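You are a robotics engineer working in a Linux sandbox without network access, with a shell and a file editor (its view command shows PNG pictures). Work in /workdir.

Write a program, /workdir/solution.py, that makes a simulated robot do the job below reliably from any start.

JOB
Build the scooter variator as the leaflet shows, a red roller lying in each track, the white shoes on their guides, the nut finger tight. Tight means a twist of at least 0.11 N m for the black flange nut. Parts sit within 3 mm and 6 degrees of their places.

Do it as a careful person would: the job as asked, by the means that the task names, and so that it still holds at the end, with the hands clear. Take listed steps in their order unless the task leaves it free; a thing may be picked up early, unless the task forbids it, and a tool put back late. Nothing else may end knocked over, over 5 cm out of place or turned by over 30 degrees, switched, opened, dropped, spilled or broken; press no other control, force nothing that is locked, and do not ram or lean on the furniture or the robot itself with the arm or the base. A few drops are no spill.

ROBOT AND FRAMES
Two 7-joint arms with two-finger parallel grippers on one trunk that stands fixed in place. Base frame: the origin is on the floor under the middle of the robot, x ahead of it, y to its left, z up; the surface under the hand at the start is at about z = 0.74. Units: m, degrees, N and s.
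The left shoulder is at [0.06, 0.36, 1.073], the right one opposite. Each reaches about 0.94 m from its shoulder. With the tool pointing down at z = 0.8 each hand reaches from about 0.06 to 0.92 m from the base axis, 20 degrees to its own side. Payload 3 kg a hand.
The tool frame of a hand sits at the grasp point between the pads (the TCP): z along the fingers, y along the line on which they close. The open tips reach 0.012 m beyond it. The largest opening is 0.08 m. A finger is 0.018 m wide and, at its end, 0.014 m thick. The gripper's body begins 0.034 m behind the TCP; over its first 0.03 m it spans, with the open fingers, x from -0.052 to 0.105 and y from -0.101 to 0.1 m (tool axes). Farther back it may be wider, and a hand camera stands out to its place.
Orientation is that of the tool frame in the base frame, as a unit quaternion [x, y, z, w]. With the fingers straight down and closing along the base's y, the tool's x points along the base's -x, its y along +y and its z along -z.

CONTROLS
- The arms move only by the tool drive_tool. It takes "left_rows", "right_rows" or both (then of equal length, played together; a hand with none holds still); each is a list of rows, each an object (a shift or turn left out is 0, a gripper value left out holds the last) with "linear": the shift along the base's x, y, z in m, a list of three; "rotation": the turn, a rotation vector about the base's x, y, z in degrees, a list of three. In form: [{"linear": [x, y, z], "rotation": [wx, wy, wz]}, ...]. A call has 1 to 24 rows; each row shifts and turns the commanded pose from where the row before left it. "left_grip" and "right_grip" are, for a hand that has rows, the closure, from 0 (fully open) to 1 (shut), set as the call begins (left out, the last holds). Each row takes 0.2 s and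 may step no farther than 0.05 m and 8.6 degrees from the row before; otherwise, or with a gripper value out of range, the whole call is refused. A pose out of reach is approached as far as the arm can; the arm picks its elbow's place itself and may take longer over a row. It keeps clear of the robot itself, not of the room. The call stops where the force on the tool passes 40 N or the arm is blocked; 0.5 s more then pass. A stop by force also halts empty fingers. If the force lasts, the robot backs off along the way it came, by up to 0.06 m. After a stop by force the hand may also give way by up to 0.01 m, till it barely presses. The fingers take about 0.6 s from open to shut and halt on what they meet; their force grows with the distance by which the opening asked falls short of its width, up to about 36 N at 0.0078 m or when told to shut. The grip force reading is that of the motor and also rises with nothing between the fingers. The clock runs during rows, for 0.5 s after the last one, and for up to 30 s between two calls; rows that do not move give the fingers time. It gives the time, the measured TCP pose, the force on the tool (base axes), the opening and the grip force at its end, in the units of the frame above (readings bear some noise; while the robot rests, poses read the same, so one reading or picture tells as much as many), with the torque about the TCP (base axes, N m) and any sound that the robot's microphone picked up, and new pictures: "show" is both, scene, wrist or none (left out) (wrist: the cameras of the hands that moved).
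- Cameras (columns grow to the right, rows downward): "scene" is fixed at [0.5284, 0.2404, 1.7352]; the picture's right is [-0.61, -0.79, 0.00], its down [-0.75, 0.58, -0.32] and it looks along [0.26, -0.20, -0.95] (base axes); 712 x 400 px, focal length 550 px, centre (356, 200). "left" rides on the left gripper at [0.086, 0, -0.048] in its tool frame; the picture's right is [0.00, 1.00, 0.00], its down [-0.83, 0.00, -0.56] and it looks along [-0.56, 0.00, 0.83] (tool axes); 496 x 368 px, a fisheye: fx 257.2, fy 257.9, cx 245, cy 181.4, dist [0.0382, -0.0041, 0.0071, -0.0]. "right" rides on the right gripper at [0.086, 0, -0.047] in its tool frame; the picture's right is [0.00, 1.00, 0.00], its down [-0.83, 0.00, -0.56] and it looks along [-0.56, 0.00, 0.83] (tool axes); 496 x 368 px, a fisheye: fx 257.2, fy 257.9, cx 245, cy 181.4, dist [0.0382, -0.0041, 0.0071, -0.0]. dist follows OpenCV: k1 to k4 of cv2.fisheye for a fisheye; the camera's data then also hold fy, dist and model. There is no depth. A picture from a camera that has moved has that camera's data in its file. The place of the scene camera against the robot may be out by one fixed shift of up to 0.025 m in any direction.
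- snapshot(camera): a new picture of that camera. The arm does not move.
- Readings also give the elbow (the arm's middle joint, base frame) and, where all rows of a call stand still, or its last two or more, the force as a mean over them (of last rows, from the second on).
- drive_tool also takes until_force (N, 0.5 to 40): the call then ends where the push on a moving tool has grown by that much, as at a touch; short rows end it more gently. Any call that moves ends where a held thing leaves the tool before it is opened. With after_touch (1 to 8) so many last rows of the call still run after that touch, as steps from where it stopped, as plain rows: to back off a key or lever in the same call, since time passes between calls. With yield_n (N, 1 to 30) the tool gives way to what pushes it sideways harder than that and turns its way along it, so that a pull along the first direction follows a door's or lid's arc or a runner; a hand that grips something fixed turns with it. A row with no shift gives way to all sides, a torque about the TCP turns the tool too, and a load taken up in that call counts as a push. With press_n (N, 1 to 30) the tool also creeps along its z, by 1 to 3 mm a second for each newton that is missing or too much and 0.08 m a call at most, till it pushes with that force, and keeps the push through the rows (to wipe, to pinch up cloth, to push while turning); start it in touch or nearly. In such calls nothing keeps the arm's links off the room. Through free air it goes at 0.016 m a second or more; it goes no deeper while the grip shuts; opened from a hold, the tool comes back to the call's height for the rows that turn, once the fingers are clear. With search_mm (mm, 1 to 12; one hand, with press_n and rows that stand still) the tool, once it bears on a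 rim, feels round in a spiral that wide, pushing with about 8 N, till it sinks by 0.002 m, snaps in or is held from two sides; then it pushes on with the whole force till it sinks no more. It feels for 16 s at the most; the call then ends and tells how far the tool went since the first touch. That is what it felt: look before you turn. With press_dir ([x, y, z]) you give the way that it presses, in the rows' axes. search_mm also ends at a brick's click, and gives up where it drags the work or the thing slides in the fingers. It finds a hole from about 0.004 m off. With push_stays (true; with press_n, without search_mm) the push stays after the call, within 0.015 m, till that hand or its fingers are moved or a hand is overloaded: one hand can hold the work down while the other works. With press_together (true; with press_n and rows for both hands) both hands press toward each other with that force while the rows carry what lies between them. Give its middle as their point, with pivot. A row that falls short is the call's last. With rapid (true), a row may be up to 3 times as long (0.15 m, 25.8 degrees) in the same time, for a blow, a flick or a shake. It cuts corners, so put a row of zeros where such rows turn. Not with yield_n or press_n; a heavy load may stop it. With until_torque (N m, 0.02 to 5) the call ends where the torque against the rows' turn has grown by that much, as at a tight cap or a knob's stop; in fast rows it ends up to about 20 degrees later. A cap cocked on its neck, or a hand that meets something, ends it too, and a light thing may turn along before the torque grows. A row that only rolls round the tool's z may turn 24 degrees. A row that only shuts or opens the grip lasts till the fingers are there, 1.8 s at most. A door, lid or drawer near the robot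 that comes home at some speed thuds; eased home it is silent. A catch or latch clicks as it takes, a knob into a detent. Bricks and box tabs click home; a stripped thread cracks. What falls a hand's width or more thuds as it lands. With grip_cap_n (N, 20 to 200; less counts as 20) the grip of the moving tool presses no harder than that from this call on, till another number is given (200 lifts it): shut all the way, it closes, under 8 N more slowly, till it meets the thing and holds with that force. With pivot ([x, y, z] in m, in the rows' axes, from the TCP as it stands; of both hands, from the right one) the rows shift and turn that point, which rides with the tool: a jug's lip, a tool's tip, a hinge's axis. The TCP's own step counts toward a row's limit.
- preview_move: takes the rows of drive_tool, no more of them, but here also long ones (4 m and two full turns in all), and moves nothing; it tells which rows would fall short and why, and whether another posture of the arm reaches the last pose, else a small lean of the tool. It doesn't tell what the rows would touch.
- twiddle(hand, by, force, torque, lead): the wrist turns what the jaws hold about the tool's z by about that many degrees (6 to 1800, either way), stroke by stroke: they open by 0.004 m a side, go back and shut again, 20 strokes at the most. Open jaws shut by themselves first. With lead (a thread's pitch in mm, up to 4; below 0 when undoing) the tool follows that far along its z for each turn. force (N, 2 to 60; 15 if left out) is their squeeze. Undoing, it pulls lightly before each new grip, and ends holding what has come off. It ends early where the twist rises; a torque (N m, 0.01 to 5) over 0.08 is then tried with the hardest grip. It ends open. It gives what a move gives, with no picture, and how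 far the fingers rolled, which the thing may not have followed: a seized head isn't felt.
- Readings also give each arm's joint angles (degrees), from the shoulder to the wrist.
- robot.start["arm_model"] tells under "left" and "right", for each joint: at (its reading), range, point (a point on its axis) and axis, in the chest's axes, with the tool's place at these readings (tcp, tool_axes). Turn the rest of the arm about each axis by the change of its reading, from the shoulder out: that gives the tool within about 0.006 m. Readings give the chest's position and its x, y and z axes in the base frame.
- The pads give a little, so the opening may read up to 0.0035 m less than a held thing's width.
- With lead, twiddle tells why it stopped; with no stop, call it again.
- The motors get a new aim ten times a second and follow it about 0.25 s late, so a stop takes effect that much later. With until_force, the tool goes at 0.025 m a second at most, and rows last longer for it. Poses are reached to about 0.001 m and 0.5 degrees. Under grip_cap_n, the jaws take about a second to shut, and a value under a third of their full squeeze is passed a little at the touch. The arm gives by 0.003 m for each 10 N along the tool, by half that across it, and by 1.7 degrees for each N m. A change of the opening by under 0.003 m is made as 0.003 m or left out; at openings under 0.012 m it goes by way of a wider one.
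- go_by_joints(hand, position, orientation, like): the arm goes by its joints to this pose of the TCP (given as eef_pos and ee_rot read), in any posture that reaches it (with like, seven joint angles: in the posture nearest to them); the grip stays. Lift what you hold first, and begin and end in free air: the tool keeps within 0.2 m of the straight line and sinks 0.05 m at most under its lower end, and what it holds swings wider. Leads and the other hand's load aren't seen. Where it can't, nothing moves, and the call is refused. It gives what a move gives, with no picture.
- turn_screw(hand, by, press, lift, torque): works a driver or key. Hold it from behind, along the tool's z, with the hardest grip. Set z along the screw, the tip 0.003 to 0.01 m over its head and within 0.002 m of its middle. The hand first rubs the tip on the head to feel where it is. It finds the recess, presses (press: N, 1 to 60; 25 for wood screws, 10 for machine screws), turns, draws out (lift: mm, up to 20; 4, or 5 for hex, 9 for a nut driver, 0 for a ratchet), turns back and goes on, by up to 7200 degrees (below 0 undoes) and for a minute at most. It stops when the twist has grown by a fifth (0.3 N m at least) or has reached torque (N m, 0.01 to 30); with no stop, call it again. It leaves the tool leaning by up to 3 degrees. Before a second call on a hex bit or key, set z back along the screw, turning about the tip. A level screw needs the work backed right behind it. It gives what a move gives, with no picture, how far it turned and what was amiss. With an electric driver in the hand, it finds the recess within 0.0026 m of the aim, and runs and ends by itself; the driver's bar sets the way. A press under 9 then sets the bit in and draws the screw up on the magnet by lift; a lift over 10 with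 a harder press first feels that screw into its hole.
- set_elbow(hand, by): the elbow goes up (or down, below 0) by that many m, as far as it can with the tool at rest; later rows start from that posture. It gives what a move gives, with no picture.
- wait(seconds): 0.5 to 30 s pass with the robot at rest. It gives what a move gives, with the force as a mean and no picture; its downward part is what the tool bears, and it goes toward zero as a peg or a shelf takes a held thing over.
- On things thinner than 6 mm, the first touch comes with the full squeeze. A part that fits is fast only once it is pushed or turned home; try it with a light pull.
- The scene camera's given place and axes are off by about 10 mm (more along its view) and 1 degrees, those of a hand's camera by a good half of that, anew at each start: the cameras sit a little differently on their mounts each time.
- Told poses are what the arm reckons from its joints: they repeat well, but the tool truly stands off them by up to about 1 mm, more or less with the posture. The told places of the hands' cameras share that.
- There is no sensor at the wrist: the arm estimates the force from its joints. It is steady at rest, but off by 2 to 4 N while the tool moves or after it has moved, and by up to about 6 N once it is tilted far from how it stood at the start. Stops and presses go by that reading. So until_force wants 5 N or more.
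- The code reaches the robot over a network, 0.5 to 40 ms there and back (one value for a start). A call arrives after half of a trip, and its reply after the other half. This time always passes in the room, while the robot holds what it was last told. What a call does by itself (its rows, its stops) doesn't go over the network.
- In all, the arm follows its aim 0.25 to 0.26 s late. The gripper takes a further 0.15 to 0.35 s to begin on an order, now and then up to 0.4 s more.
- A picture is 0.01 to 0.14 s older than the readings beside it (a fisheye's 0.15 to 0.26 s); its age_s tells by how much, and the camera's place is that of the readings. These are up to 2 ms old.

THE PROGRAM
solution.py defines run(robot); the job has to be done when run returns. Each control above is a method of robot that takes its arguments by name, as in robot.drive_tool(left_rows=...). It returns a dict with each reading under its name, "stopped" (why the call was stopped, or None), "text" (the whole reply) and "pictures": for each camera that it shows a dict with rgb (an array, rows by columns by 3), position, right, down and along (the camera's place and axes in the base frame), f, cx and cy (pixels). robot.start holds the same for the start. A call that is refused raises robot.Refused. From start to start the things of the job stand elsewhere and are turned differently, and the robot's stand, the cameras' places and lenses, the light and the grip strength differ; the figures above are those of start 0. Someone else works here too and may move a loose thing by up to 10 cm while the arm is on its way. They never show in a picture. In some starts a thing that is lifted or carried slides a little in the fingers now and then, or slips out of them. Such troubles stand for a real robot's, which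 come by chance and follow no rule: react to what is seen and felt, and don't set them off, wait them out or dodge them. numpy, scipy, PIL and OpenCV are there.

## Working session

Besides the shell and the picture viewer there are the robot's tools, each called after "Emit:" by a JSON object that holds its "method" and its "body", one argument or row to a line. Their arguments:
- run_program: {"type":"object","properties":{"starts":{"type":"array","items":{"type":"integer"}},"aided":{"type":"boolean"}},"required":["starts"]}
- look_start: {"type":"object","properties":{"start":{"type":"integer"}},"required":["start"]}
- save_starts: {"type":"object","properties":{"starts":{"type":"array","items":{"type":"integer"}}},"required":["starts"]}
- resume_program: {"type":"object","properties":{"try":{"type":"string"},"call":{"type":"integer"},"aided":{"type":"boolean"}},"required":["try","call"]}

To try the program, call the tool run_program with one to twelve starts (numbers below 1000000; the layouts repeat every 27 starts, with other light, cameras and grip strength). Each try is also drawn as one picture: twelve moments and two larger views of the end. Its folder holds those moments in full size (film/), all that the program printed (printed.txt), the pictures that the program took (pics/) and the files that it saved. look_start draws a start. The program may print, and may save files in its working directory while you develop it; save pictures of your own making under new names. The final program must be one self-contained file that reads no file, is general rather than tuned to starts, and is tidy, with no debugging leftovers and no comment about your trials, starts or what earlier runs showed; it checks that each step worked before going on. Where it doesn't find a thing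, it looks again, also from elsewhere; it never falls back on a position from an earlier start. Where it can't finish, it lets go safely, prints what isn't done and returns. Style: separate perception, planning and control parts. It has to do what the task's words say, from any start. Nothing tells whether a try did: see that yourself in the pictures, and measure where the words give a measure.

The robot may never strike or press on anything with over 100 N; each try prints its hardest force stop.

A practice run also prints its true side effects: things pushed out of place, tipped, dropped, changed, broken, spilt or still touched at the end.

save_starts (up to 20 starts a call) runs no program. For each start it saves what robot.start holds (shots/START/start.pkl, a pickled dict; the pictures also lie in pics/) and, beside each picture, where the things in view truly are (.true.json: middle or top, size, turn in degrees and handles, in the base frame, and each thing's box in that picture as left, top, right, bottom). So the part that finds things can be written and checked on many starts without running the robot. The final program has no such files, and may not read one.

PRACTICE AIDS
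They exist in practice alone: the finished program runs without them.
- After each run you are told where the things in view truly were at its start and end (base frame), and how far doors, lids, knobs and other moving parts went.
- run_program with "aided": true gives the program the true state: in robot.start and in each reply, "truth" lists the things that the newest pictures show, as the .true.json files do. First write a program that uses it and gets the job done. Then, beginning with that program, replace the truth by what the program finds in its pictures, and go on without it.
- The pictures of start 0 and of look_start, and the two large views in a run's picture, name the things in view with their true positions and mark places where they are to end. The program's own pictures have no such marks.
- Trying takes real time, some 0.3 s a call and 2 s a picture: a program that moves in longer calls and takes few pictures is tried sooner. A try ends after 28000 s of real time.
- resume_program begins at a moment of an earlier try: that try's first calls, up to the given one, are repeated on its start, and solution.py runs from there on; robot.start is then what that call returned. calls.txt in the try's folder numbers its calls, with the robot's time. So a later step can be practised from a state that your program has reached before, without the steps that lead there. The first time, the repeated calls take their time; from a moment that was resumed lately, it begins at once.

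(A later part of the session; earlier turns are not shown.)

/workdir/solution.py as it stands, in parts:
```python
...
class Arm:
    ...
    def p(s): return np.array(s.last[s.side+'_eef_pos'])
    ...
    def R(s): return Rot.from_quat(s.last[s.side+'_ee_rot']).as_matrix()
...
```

Emit:
{"method": "run_program", "body": {
  "starts": [0],
  "aided": true
}}

```text
start 0: the program ran to its end; ended at 63 s after 64 calls; force stops 0; side effects: none; picture: runs/003_start0/film.png
truly, at the start (base frame, m): pulley sleeve middle [0.665, -0.001, 0.761], turned -65.0 degrees; ramp plate middle [0.869, -0.165, 0.747], turned -63.0 degrees; red roller weight middle [0.755, 0.38, 0.757], turned -90.0 degrees; red roller weight middle [0.755, 0.33, 0.757], turned -90.0 degrees; red roller weight middle [0.755, 0.28, 0.757], turned -90.0 degrees; red roller weight middle [0.855, 0.38, 0.757], turned -90.0 degrees; red roller weight middle [0.848, 0.33, 0.757], turned -90.0 degrees; red roller weight middle [0.855, 0.28, 0.757], turned -90.0 degrees; white guide shoe middle [0.679, -0.193, 0.749], turned -14.0 degrees; white guide shoe middle [0.664, -0.239, 0.749], turned 26.0 degrees; white guide shoe middle [0.741, -0.312, 0.749], turned 25.0 degrees; black flange nut middle [0.91, -0.28, 0.746], turned -77.0 degrees
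truly, at the end (base frame, m): pulley sleeve middle [0.665, -0.001, 0.761], turned -65.0 degrees; ramp plate middle [0.869, -0.165, 0.747], turned -63.0 degrees; red roller weight middle [0.755, 0.38, 0.757], turned -90.0 degrees; red roller weight middle [0.755, 0.33, 0.757], turned -90.0 degrees; red roller weight middle [0.755, 0.28, 0.757], turned -90.0 degrees; red roller weight middle [0.855, 0.38, 0.757], turned -90.0 degrees; red roller weight middle [0.848, 0.33, 0.757], turned -90.0 degrees; red roller weight middle [0.855, 0.28, 0.757], turned -90.0 degrees; white guide shoe middle [0.679, -0.193, 0.749], turned -14.0 degrees; white guide shoe middle [0.664, -0.239, 0.749], turned 26.0 degrees; white guide shoe middle [0.741, -0.312, 0.749], turned 25.0 degrees; black flange nut middle [0.91, -0.28, 0.746], turned -77.0 degrees; black damper rubber middle [0.685, -0.492, 0.754], turned -90.0 degrees; black damper rubber middle [0.81, -0.492, 0.754], turned -90.0 degrees
[0.9819 0.2    1.0107] got [0.9097 0.2484 1.0169] None 8.4 [6.8, 65.1, 3.8, 28.8, -6.3, 68.4, 9.5]
left to [0.9819 0.1    1.0107] got [0.9096 0.2457 1.0163] None 10.2 [7.3, 66.8, 3.2, 25.9, -5.8, 69.6, 9.5]
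left to [0.9219 0.31   0.9107] got [0.9167 0.2947 0.9368] None 12.5 [3.8, 72.4, 3.1, 26.6, -4.6, 65.3, 5.8]
left to [0.9219 0.2    0.9107] got [0.9157 0.2837 0.9339] None 14.3 [4.5, 72.3, 3.0, 27.2, -4.8, 65.0, 6.5]
left to [0.9219 0.1    0.9107] got [0.914  0.2718 0.9315] None 16.1 [5.5, 72.3, 2.6, 27.4, -4.6, 64.9, 7.3]
left to [0.7  0.1  0.95] got [0.7004 0.1009 0.9506] None 20.2 [20.3, 31.7, 2.1, 91.5, -1.1, 56.8, 22.7]
left to [0.775 0.085 0.86 ] got [0.7751 0.0836 0.8609] None 22.1 [20.2, 54.2, 1.5, 66.2, -1.6, 59.3, 21.9]
left to [0.825 0.085 0.84 ] got [0.818  0.0859 0.8422] None 24.3 [19.4, 75.3, 1.4, 30.3, -1.3, 74.6, 20.1]
left to [0.806  0.085  0.8683] got [0.8177 0.0859 0.8423] None 26.1 [19.4, 75.8, 1.4, 29.3, -1.3, 75.1, 20.1]
left to [0.7392 0.1276 0.8872] got [0.7386 0.128  0.8884] None 29.4 [3.4, 37.5, 16.3, 97.9, -2.5, 33.3, -32.6]
left to [0.7  0.33 0.95] got [0.7005 0.3291 0.9486] None 33.2 [2.0, 23.5, 0.9, 104.9, -0.5, 51.7, 2.8]
left to [0.77 0.33 0.81] got [0.7698 0.3301 0.8109] None 34.5 [1.8, 47.7, 0.7, 86.2, -0.3, 46.2, 2.7]
left to [0.755 0.33  0.8  ] got [0.7555 0.3307 0.7987] None 38.4 [-10.5, 47.8, 15.2, 90.4, -16.4, 43.8, -68.4]
left to [0.55 0.35 1.  ] got [0.5494 0.3501 0.9999] None 42.2 [-8.0, -4.8, 9.2, 135.4, 1.0, 49.3, 0.6]
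right to [ 0.7 -0.2  0.9] got [ 0.6993 -0.2012  0.9005] None 44.9 [14.0, 30.2, -0.1, 102.0, -0.2, 47.6, 13.9]
right to [ 0.69 -0.21  0.79] got [ 0.6904 -0.2095  0.7901] None 46.2 [13.3, 40.5, 0.1, 103.5, 0.4, 36.2, 13.4]
right to [ 0.73 -0.21  0.79] got [ 0.7302 -0.2094  0.7905] None 48.7 [12.8, 45.9, -0.1, 93.2, -0.1, 40.6, 12.6]
right to [ 0.88  -0.165  0.8  ] got [ 0.8416 -0.1764  0.797 ] None 51.6 [13.1, 80.6, 0.6, 27.1, -0.8, 72.6, 13.4]
right to [ 0.92  -0.165  0.8  ] got [ 0.8416 -0.1761  0.7972] None 53.4 [12.9, 79.4, 1.1, 29.5, -1.4, 71.4, 13.5]
right to [ 0.91 -0.28  0.78] got [ 0.8427 -0.1799  0.7968] None 55.2 [12.7, 80.2, 1.1, 28.0, -1.3, 72.1, 13.2]
right to [ 0.8 -0.1  0.9] got [ 0.7996 -0.1007  0.8994] None 58.4 [18.8, 56.5, 0.8, 56.3, -0.6, 67.0, 19.5]
right to [ 0.665 -0.001  0.81 ] got [ 6.655e-01 -7.000e-04  8.098e-01] None 60.1 [29.2, 46.6, 1.8, 88.4, -1.9, 45.2, 31.8]
right to [ 0.6 -0.2  1. ] got [ 0.5994 -0.2005  1.    ] None 63.2 [17.5, 6.9, -1.0, 120.9, 0.2, 52.0, 16.5]
```

```bash
cd /workdir; ls runs/003_start0 runs/003_start0/*/ | head -80; cat runs/003_start0/printed.txt | head -40; cat runs/003_start0/calls.txt | head
```

```text
runs/003_start0:
calls.txt
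film
film.png
leaf0.pkl
leaf1.pkl
leaf2.pkl
leaf3.pkl
leaf4.pkl
leaf5.pkl
leaf6.pkl
nut0.pkl
pics
plate0.pkl
plate1.pkl
printed.txt
pul0.pkl
pul1.pkl
pul2.pkl
pul3.pkl
rol0.pkl
rol1.pkl
shoe0.pkl
shoe1.pkl
sleeve0.pkl
solution.py

runs/003_start0/film/:
00_0s.png
01_5s.png
02_10s.png
03_15s.png
04_22s.png
05_27s.png
06_33s.png
07_38s.png
08_45s.png
09_52s.png
10_58s.png
11_63s.png

runs/003_start0/pics/:
000_left.json
000_left.png
000_right.json
000_right.png
000_scene.json
000_scene.png
005_left.json
005_left.png
008_left.json
008_left.png
011_left.json
011_left.png
015_left.json
015_left.png
018_left.json
018_left.png
022_left.json
022_left.png
025_left.json
025_left.png
030_left.json
030_left.png
033_left.json
033_left.png
037_left.json
037_left.png
040_left.json
040_left.png
045_left.json
045_left.png
049_left.json
049_left.png
055_right.json
055_right.png
058_right.json
058_right.png
062_right.json
062_right.png
/workdir/runs/003_start0 ['Refused', 'start']
right to [ 0.5  -0.35  1.05] got [ 0.4996 -0.35    1.0498] None 1.7 [7.5, -17.4, -6.0, 140.7, -2.1, 56.4, 2.7]
left to [0.8542 0.2    1.0208] got [0.8545 0.1998 1.0207] None 4.0 [9.5, 41.8, 3.7, 70.2, -8.8, 49.1, 16.3]
taken dict_keys(['stopped', 'text', 'taken', 'truth', 'pictures'])
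left to [0.9819 0.31   1.0107] got [0.9097 0.2485 1.0169] None 6.6 [6.8, 65.1, 3.9, 28.8, -6.3, 68.4, 9.5]
left to [0.9819 0.2    1.0107] got [0.9097 0.2484 1.0169] None 8.4 [6.8, 65.1, 3.8, 28.8, -6.3, 68.4, 9.5]
left to [0.9819 0.1    1.0107] got [0.9096 0.2457 1.0163] None 10.2 [7.3, 66.8, 3.2, 25.9, -5.8, 69.6, 9.5]
left to [0.9219 0.31   0.9107] got [0.9167 0.2947 0.9368] None 12.5 [3.8, 72.4, 3.1, 26.6, -4.6, 65.3, 5.8]
left to [0.9219 0.2    0.9107] got [0.9157 0.2837 0.9339] None 14.3 [4.5, 72.3, 3.0, 27.2, -4.8, 65.0, 6.5]
left to [0.9219 0.1    0.9107] got [0.914  0.2718 0.9315] None 16.1 [5.5, 72.3, 2.6, 27.4, -4.6, 64.9, 7.3]
left to [0.7  0.1  0.95] got [0.7004 0.1009 0.9506] None 20.2 [20.3, 31.7, 2.1, 91.5, -1.1, 56.8, 22.7]
left to [0.775 0.085 0.86 ] got [0.7751 0.0836 0.8609] None 22.1 [20.2, 54.2, 1.5, 66.2, -1.6, 59.3, 21.9]
left to [0.825 0.085 0.84 ] got [0.818  0.0859 0.8422] None 24.3 [19.4, 75.3, 1.4, 30.3, -1.3, 74.6, 20.1]
left to [0.806  0.085  0.8683] got [0.8177 0.0859 0.8423] None 26.1 [19.4, 75.8, 1.4, 29.3, -1.3, 75.1, 20.1]
left to [0.7392 0.1276 0.8872] got [0.7386 0.128  0.8884] None 29.4 [3.4, 37.5, 16.3, 97.9, -2.5, 33.3, -32.6]
left to [0.7  0.33 0.95] got [0.7005 0.3291 0.9486] None 33.2 [2.0, 23.5, 0.9, 104.9, -0.5, 51.7, 2.8]
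left to [0.77 0.33 0.81] got [0.7698 0.3301 0.8109] None 34.5 [1.8, 47.7, 0.7, 86.2, -0.3, 46.2, 2.7]
left to [0.755 0.33  0.8  ] got [0.7555 0.3307 0.7987] None 38.4 [-10.5, 47.8, 15.2, 90.4, -16.4, 43.8, -68.4]
left to [0.55 0.35 1.  ] got [0.5494 0.3501 0.9999] None 42.2 [-8.0, -4.8, 9.2, 135.4, 1.0, 49.3, 0.6]
right to [ 0.7 -0.2  0.9] got [ 0.6993 -0.2012  0.9005] None 44.9 [14.0, 30.2, -0.1, 102.0, -0.2, 47.6, 13.9]
right to [ 0.69 -0.21  0.79] got [ 0.6904 -0.2095  0.7901] None 46.2 [13.3, 40.5, 0.1, 103.5, 0.4, 36.2, 13.4]
right to [ 0.73 -0.21  0.79] got [ 0.7302 -0.2094  0.7905] None 48.7 [12.8, 45.9, -0.1, 93.2, -0.1, 40.6, 12.6]
right to [ 0.88  -0.165  0.8  ] got [ 0.8416 -0.1764  0.797 ] None 51.6 [13.1, 80.6, 0.6, 27.1, -0.8, 72.6, 13.4]
right to [ 0.92  -0.165  0.8  ] got [ 0.8416 -0.1761  0.7972] None 53.4 [12.9, 79.4, 1.1, 29.5, -1.4, 71.4, 13.5]
right to [ 0.91 -0.28  0.78] got [ 0.8427 -0.1799  0.7968] None 55.2 [12.7, 80.2, 1.1, 28.0, -1.3, 72.1, 13.2]
right to [ 0.8 -0.1  0.9] got [ 0.7996 -0.1007  0.8994] None 58.4 [18.8, 56.5, 0.8, 56.3, -0.6, 67.0, 19.5]
right to [ 0.665 -0.001  0.81 ] got [ 6.655e-01 -7.000e-04  8.098e-01] None 60.1 [29.2, 46.6, 1.8, 88.4, -1.9, 45.2, 31.8]
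right to [ 0.6 -0.2  1. ] got [ 0.5994 -0.2005  1.    ] None 63.2 [17.5, 6.9, -1.0, 120.9, 0.2, 52.0, 16.5]
1 1.7 s drive_tool
2 4.0 s drive_tool
3 5.0 s wait
4 5.1 s snapshot
5 6.6 s drive_tool
6 7.6 s wait
7 7.6 s snapshot
8 8.4 s drive_tool
9 9.4 s wait
10 9.4 s snapshot
```

View /workdir/runs/003_start0/film.png

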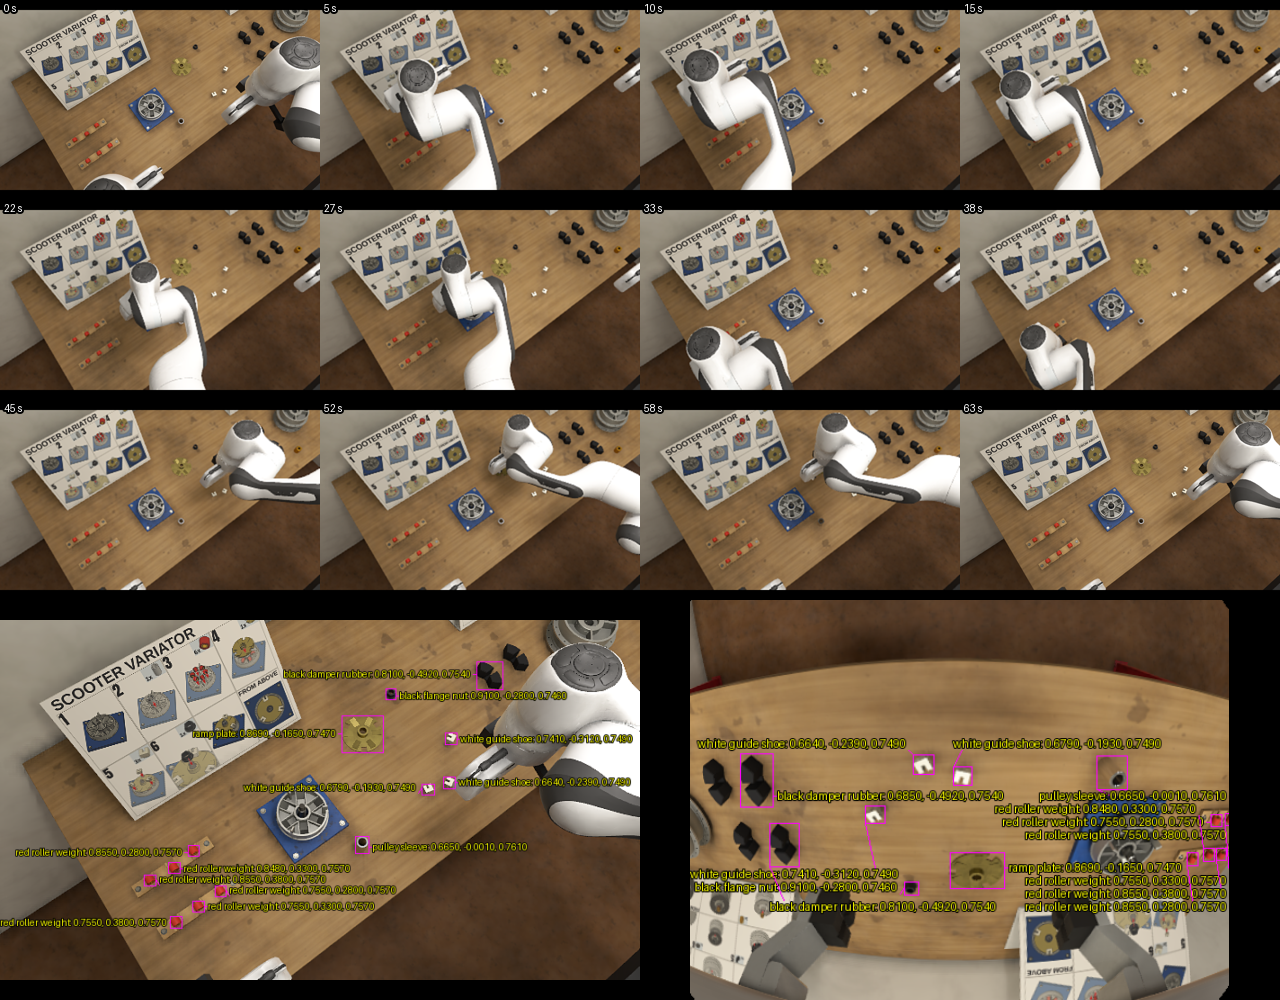

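```bash
cd /workdir; cat > mont.py <<'EOF'
import sys,pickle,numpy as np,cv2
out,scale,cols=sys.argv[1],float(sys.argv[2]),int(sys.argv[3])
ims=[]
for f in sys.argv[4:]:
    im=pickle.load(open(f,'rb'))['pic']['rgb'][:,:,::-1] if f.endswith('pkl') else cv2.imread(f)
    im=cv2.resize(np.ascontiguousarray(im[::-1,::-1]),None,fx=scale,fy=scale,interpolation=cv2.INTER_CUBIC)
    cv2.putText(im,f.split('/')[-1],(5,im.shape[0]-8),0,0.5,(0,255,255),1)
    ims.append(im)
while len(ims)%cols: ims.append(ims[0]*0)
cv2.imwrite(out,np.vstack([np.hstack(ims[i:i+cols]) for i in range(0,len(ims),cols)]))
EOF
R=runs/003_start0; python3 mont.py tmp/a.png 2 2 $R/leaf1.pkl $R/leaf4.pkl; python3 mont.py tmp/b.png 2 2 $R/pul[0-3].pkl;  python3 mont.py tmp/c.png 1.5 2 $R/rol[01].pkl $R/shoe[01].pkl $R/plate0.pkl $R/sleeve0.pkl
```

```text
(no output)
```

View /workdir/tmp/a.png

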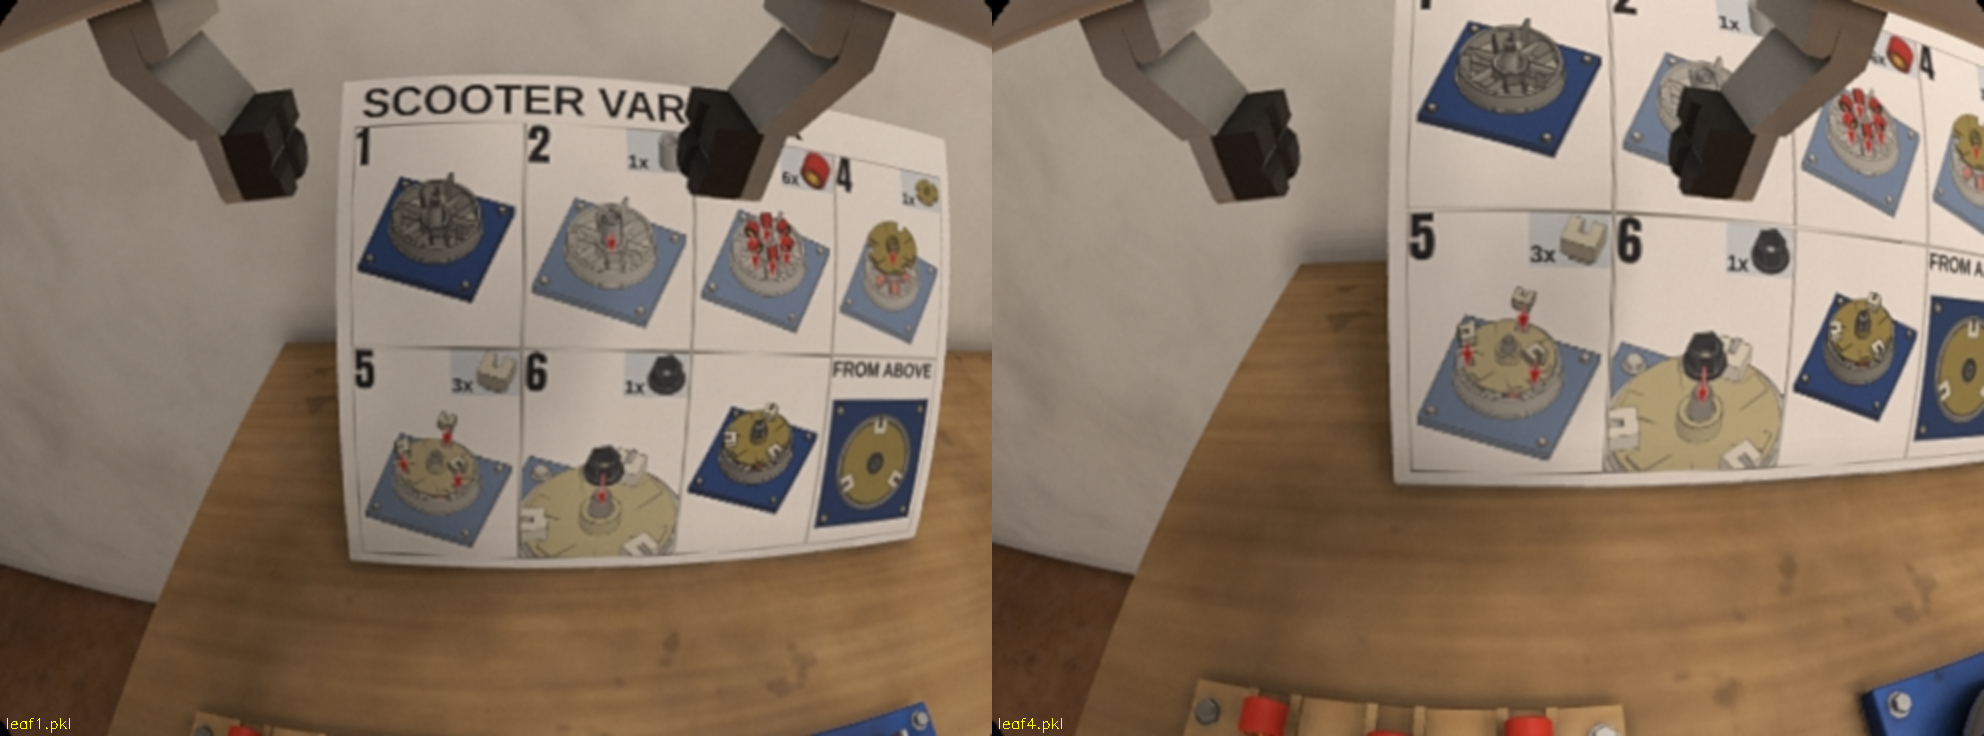

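View /workdir/tmp/b.png

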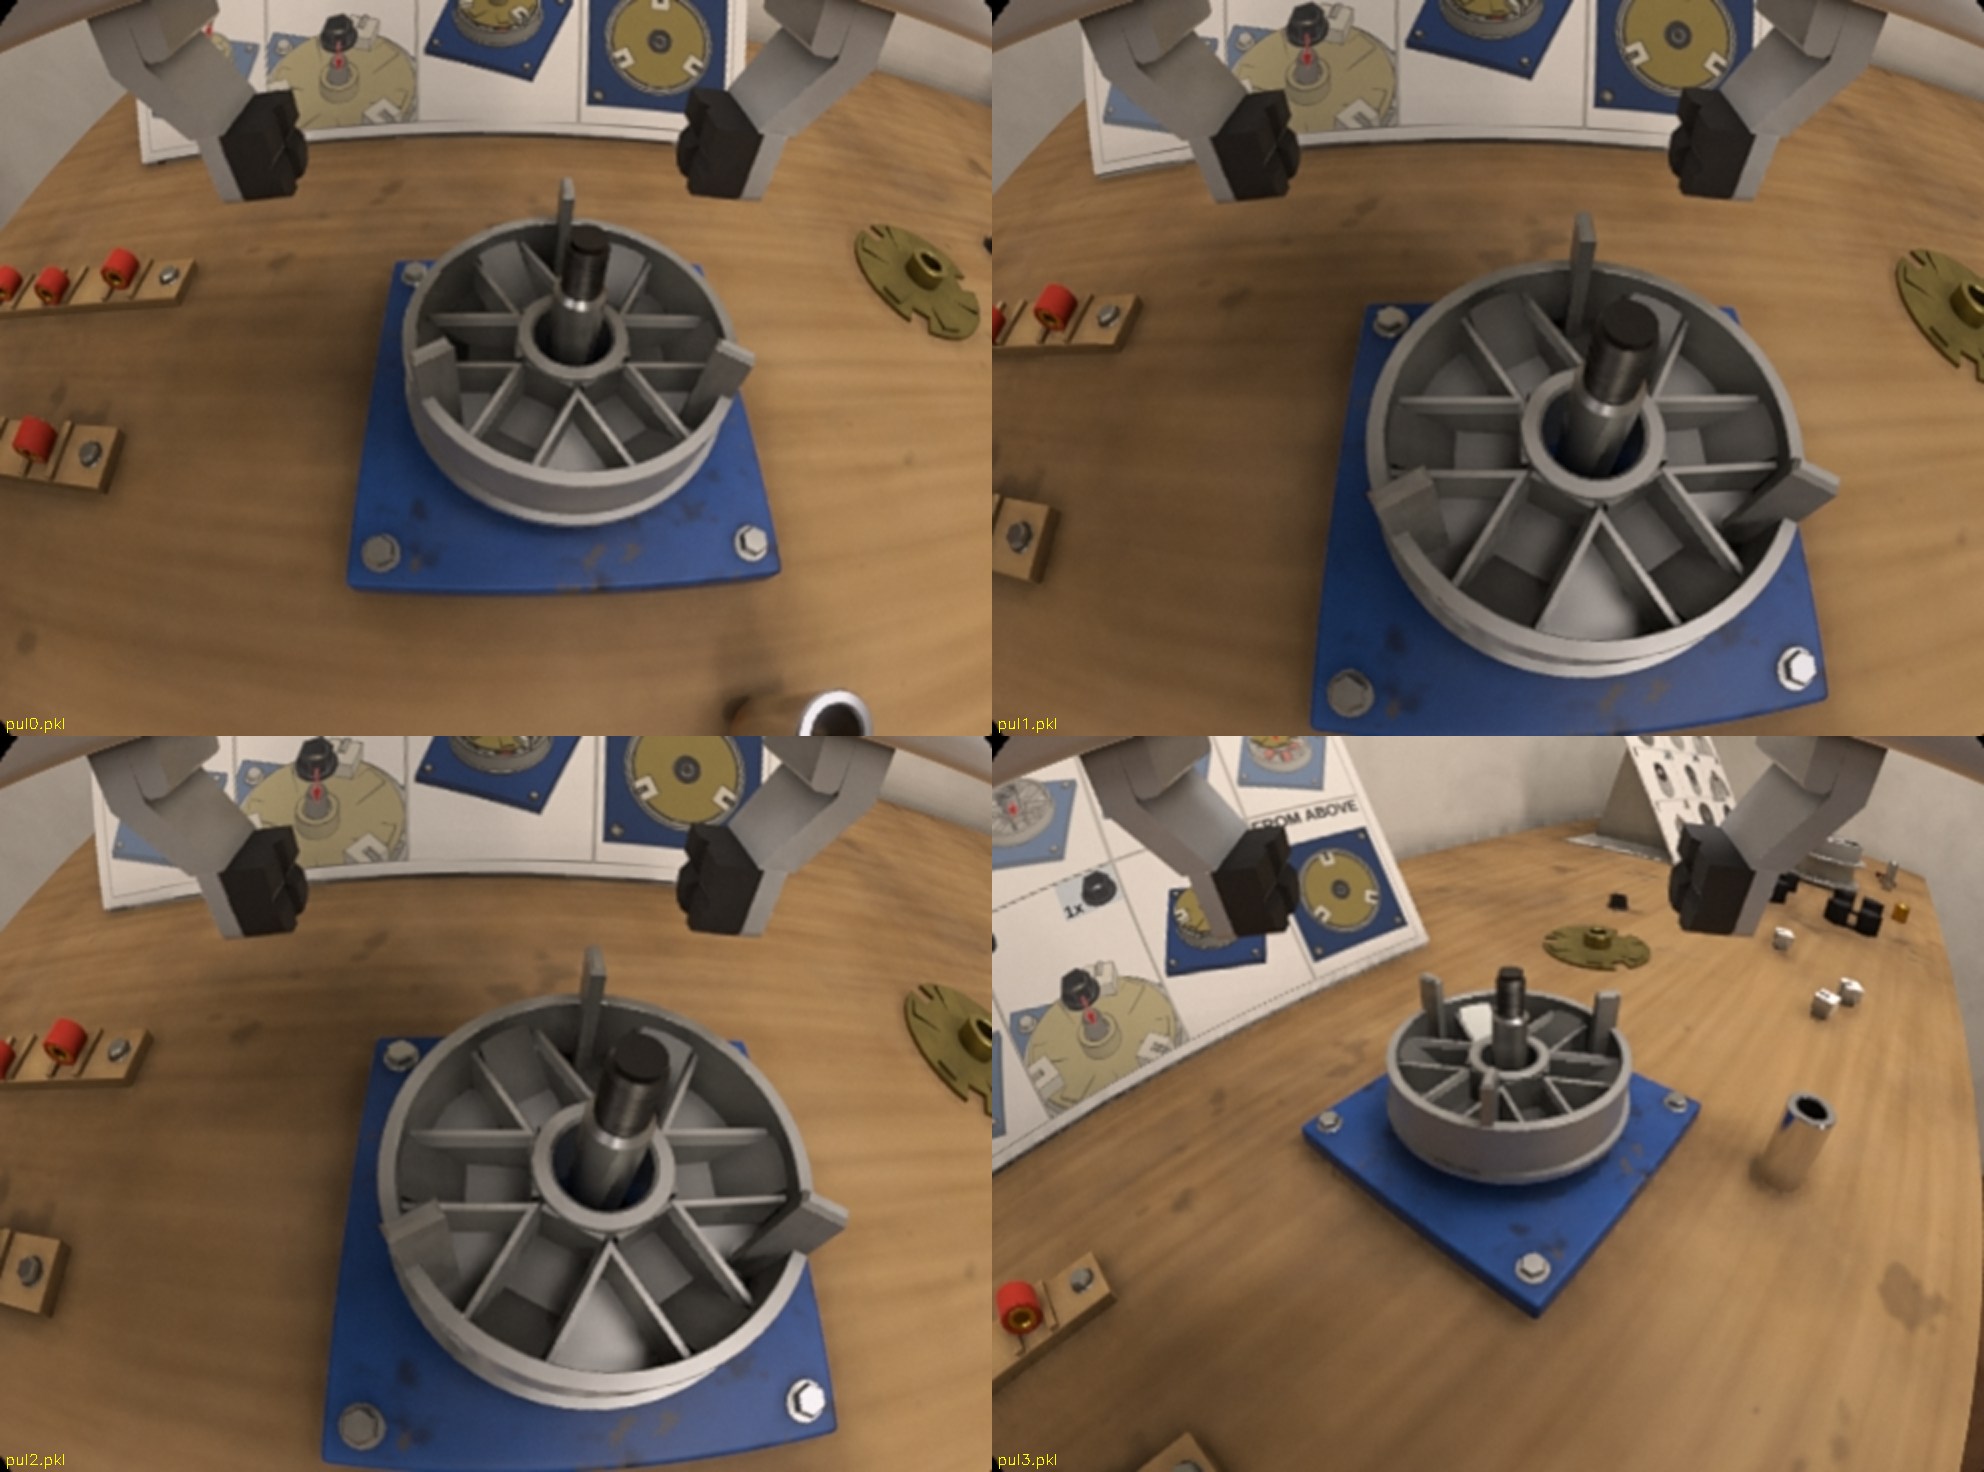

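View /workdir/tmp/c.png

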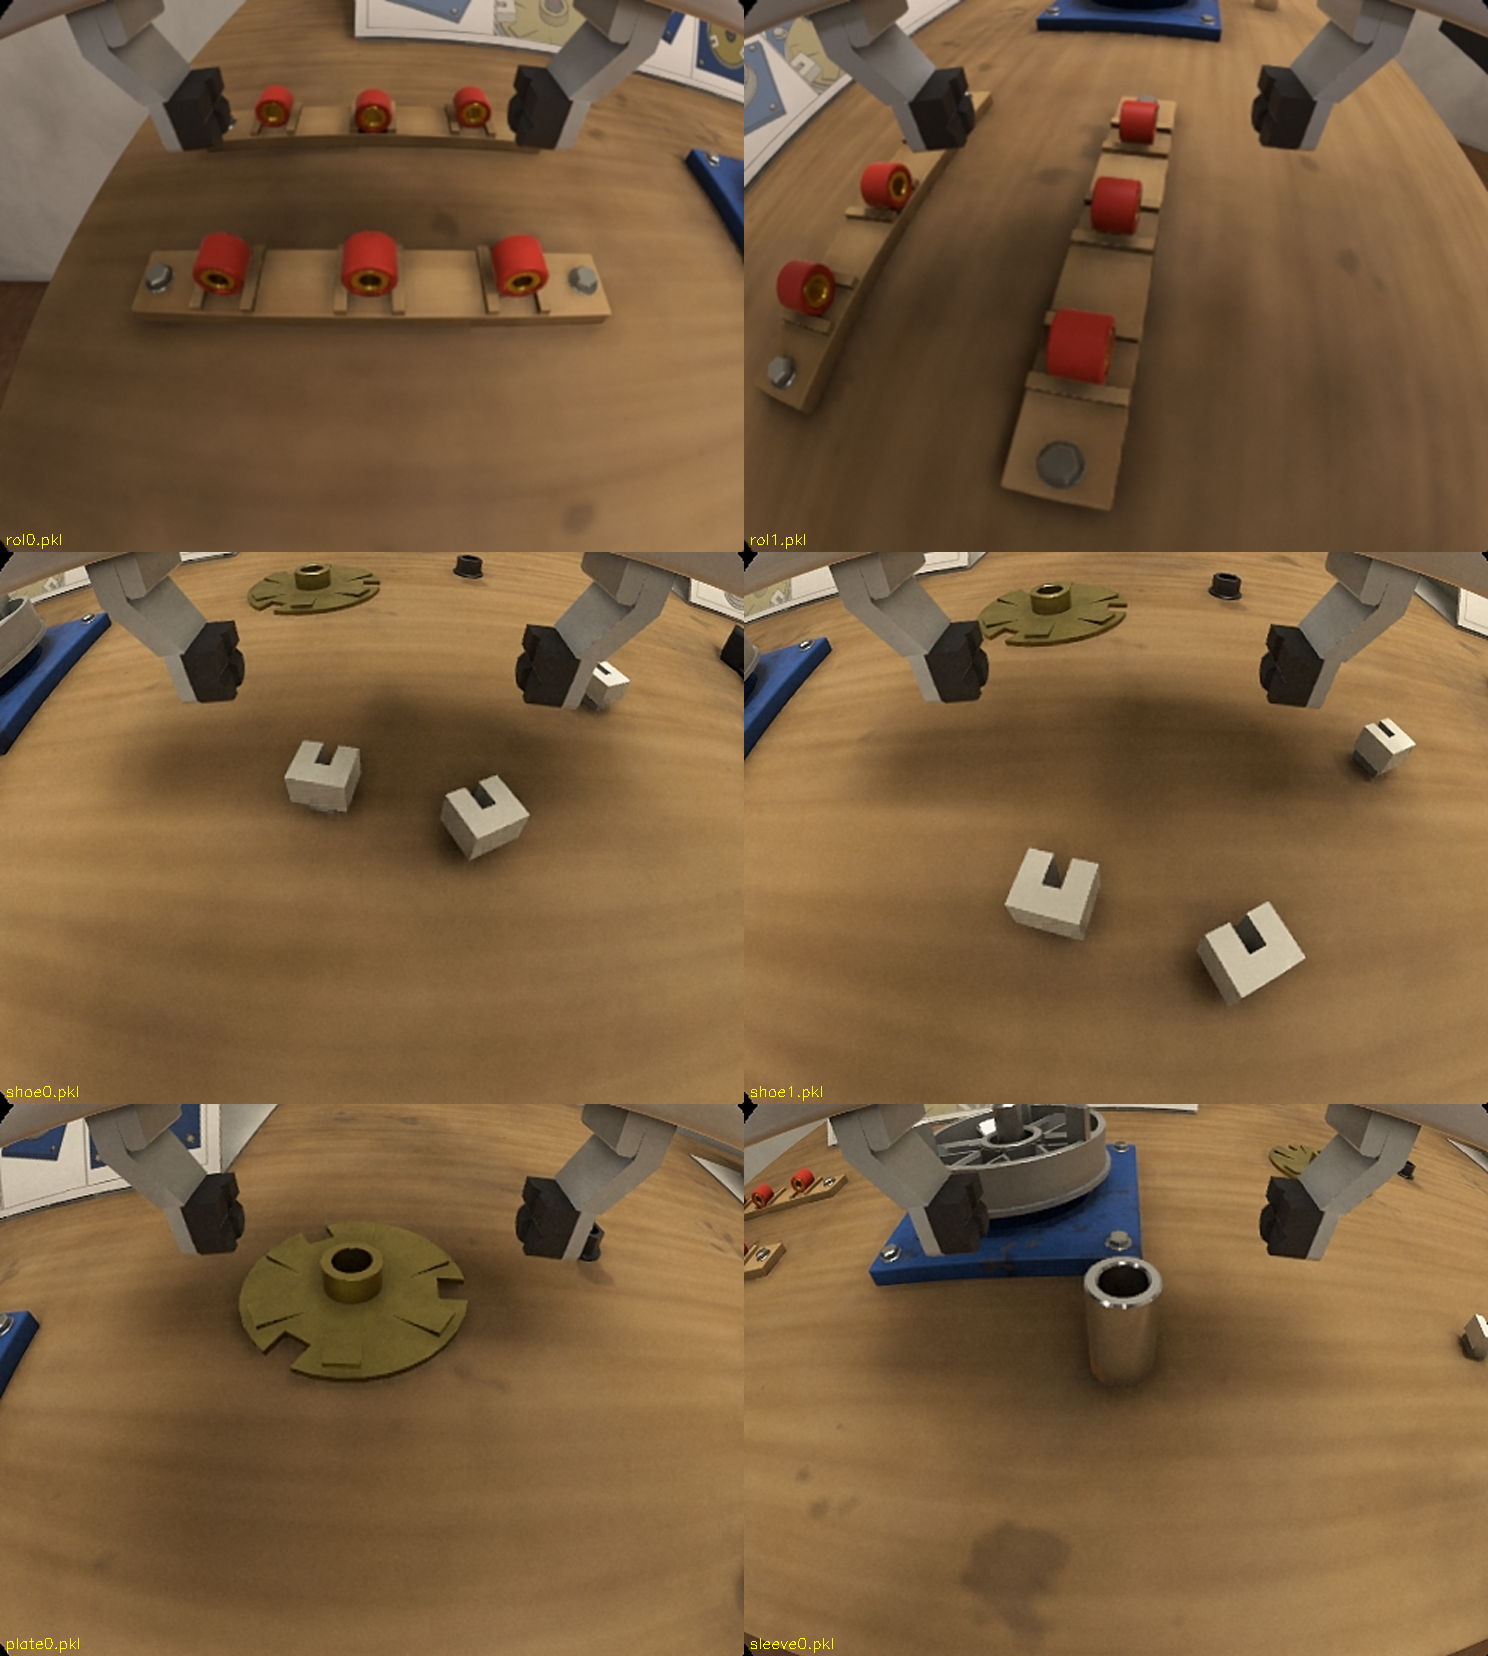

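```bash
cd /workdir; cat > geo.py <<'EOF'
import numpy as np, cv2, pickle, json
from scipy.spatial.transform import Rotation as Rot
class Cam:
    def __init__(s, pic, cal=None):
        s.pic=pic; s.rgb=pic['rgb']
        s.R=np.array([pic['right'],pic['down'],pic['along']],float).T
        u,_,vt=np.linalg.svd(s.R); s.R=u@vt
        s.p=np.array(pic['position'],float)
        if cal is not None:
            s.p=s.p+s.R@cal[:3]; s.R=s.R@Rot.from_rotvec(cal[3:6]).as_matrix()
        s.fx=pic['f']; s.fy=pic.get('fy',pic['f']); s.cx=pic['cx']; s.cy=pic['cy']
        s.fish=pic.get('model')=='fisheye'; s.k=np.array(pic.get('dist',[0,0,0,0]))
    def project(s,P):
        q=(np.asarray(P,float)-s.p)@s.R
        if s.fish:
            r=np.hypot(q[...,0],q[...,1])+1e-12; t=np.arctan2(r,q[...,2]); t2=t*t
            g=t*(1+t2*(s.k[0]+t2*(s.k[1]+t2*(s.k[2]+t2*s.k[3]))))/r
        else: g=1/q[...,2]
        return np.stack([s.fx*q[...,0]*g+s.cx,s.fy*q[...,1]*g+s.cy],-1)
    def ray(s,uv):
        uv=np.asarray(uv,float); x=(uv[...,0]-s.cx)/s.fx; y=(uv[...,1]-s.cy)/s.fy
        if s.fish:
            d=np.hypot(x,y)+1e-12; t=d.copy()
            for _ in range(8):
                t2=t*t; t=d/(1+t2*(s.k[0]+t2*(s.k[1]+t2*(s.k[2]+t2*s.k[3]))))
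            q=np.stack([x/d*np.sin(t),y/d*np.sin(t),np.cos(t)],-1)
        else:
            q=np.stack([x,y,np.ones_like(x)],-1); q/=np.linalg.norm(q,axis=-1,keepdims=True)
        return q@s.R.T
    def hit(s,uv,z):
        d=s.ray(uv); return s.p+d*((z-s.p[2])/d[...,2])[...,None]
    def ortho(s,c,z,half,res):
        n=int(2*half/res); a=(np.arange(n)-n/2+.5)*res
        X,Y=np.meshgrid(c[0]-a,c[1]-a,indexing='ij')
        uv=s.project(np.stack([X,Y,np.full_like(X,z)],-1)).astype(np.float32)
        return cv2.remap(s.rgb,uv[...,0],uv[...,1],cv2.INTER_CUBIC)
EOF
python3 -c "
from geo import *
ims=[]
for s in range(14):
    d=pickle.load(open(f'shots/{s}/start.pkl','rb'))
    o=[]
    for c in ['scene','left','right']:
        cam=Cam(d['pictures'][c]); im=cam.ortho((0.78,0.05),0.752,0.16,0.001)
        h=cv2.cvtColor(im,cv2.COLOR_RGB2HSV)
        m=((h[...,0]>100)&(h[...,0]<125)&(h[...,1]>110)).astype(np.uint8)
        m[:35]=0
        m=cv2.morphologyEx(m,cv2.MORPH_OPEN,np.ones((3,3)))
        pts=cv2.findNonZero(m)
        if pts is None: continue
        (u,v),wh,a=cv2.minAreaRect(pts)
        o.append((c,round(0.78+0.16-v*0.001,3),round(0.21-u*0.001,3),np.round(wh).tolist(),round(a)))
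        if c=='scene': ims.append(im)
    print(s,o, [ (d['pictures'][c]['f'],d['pictures'][c]['cx'],d['pictures'][c]['rgb'].shape[:2]) for c in ['left']])
ims.append(ims[0]*0)
cv2.imwrite('tmp/a.png',np.vstack([np.hstack(ims[i:i+5]) for i in (0,5,10)])[:,:,::-1])
"
```

```text
0 [('scene', 0.789, 0.088, [137.0, 137.0], 1), ('left', 0.782, 0.065, [137.0, 135.0], 90), ('right', 0.785, 0.055, [136.0, 141.0], 1)] [(257.2, 245.0, (368, 496))]
1 [('scene', 0.798, 0.067, [142.0, 142.0], 90), ('left', 0.783, 0.064, [141.0, 137.0], 90), ('right', 0.782, 0.053, [141.0, 140.0], 90)] [(257.2, 245.0, (368, 496))]
2 [('scene', 0.802, 0.064, [137.0, 136.0], 90), ('left', 0.774, 0.067, [138.0, 137.0], 0), ('right', 0.781, 0.055, [140.0, 136.0], 90)] [(257.2, 245.0, (368, 496))]
3 [('scene', 0.804, 0.077, [143.0, 144.0], 1), ('left', 0.786, 0.056, [143.0, 139.0], 90), ('right', 0.778, 0.053, [138.0, 136.0], 90)] [(257.2, 245.0, (368, 496))]
4 [('scene', 0.786, 0.069, [140.0, 139.0], 90), ('left', 0.785, 0.063, [142.0, 142.0], 0), ('right', 0.782, 0.052, [135.0, 136.0], 90)] [(257.2, 245.0, (368, 496))]
5 [('scene', 0.817, 0.057, [149.0, 149.0], 90), ('left', 0.781, 0.071, [137.0, 134.0], 90), ('right', 0.767, 0.045, [131.0, 133.0], 89)] [(257.2, 245.0, (368, 496))]
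6 [('scene', 0.766, 0.06, [146.0, 146.0], 90), ('left', 0.782, 0.061, [134.0, 133.0], 90), ('right', 0.771, 0.063, [138.0, 138.0], 90)] [(257.2, 245.0, (368, 496))]
7 [('scene', 0.804, 0.072, [136.0, 135.0], 90), ('left', 0.766, 0.056, [136.0, 138.0], 1), ('right', 0.784, 0.055, [136.0, 135.0], 90)] [(257.2, 245.0, (368, 496))]
8 [('scene', 0.803, 0.07, [138.0, 136.0], 90), ('left', 0.781, 0.057, [137.0, 136.0], 90), ('right', 0.774, 0.059, [138.0, 134.0], 90)] [(257.2, 245.0, (368, 496))]
9 [('scene', 0.785, 0.066, [139.0, 137.0], 90), ('left', 0.77, 0.063, [138.0, 134.0], 90), ('right', 0.767, 0.053, [135.0, 135.0], 0)] [(257.2, 245.0, (368, 496))]
10 [('scene', 0.786, 0.061, [141.0, 144.0], 90), ('left', 0.773, 0.067, [137.0, 135.0], 90), ('right', 0.773, 0.066, [137.0, 137.0], 90)] [(257.2, 245.0, (368, 496))]
11 [('scene', 0.796, 0.067, [139.0, 137.0], 1), ('left', 0.786, 0.063, [139.0, 138.0], 90), ('right', 0.773, 0.044, [134.0, 135.0], 89)] [(257.2, 245.0, (368, 496))]
12 [('scene', 0.775, 0.063, [140.0, 140.0], 0), ('left', 0.782, 0.055, [142.0, 146.0], 1), ('right', 0.778, 0.071, [139.0, 140.0], 90)] [(257.2, 245.0, (368, 496))]
13 [('scene', 0.801, 0.07, [139.0, 136.0], 89), ('left', 0.779, 0.075, [137.0, 133.0], 90), ('right', 0.766, 0.048, [132.0, 130.0], 90)] [(257.2, 245.0, (368, 496))]
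```

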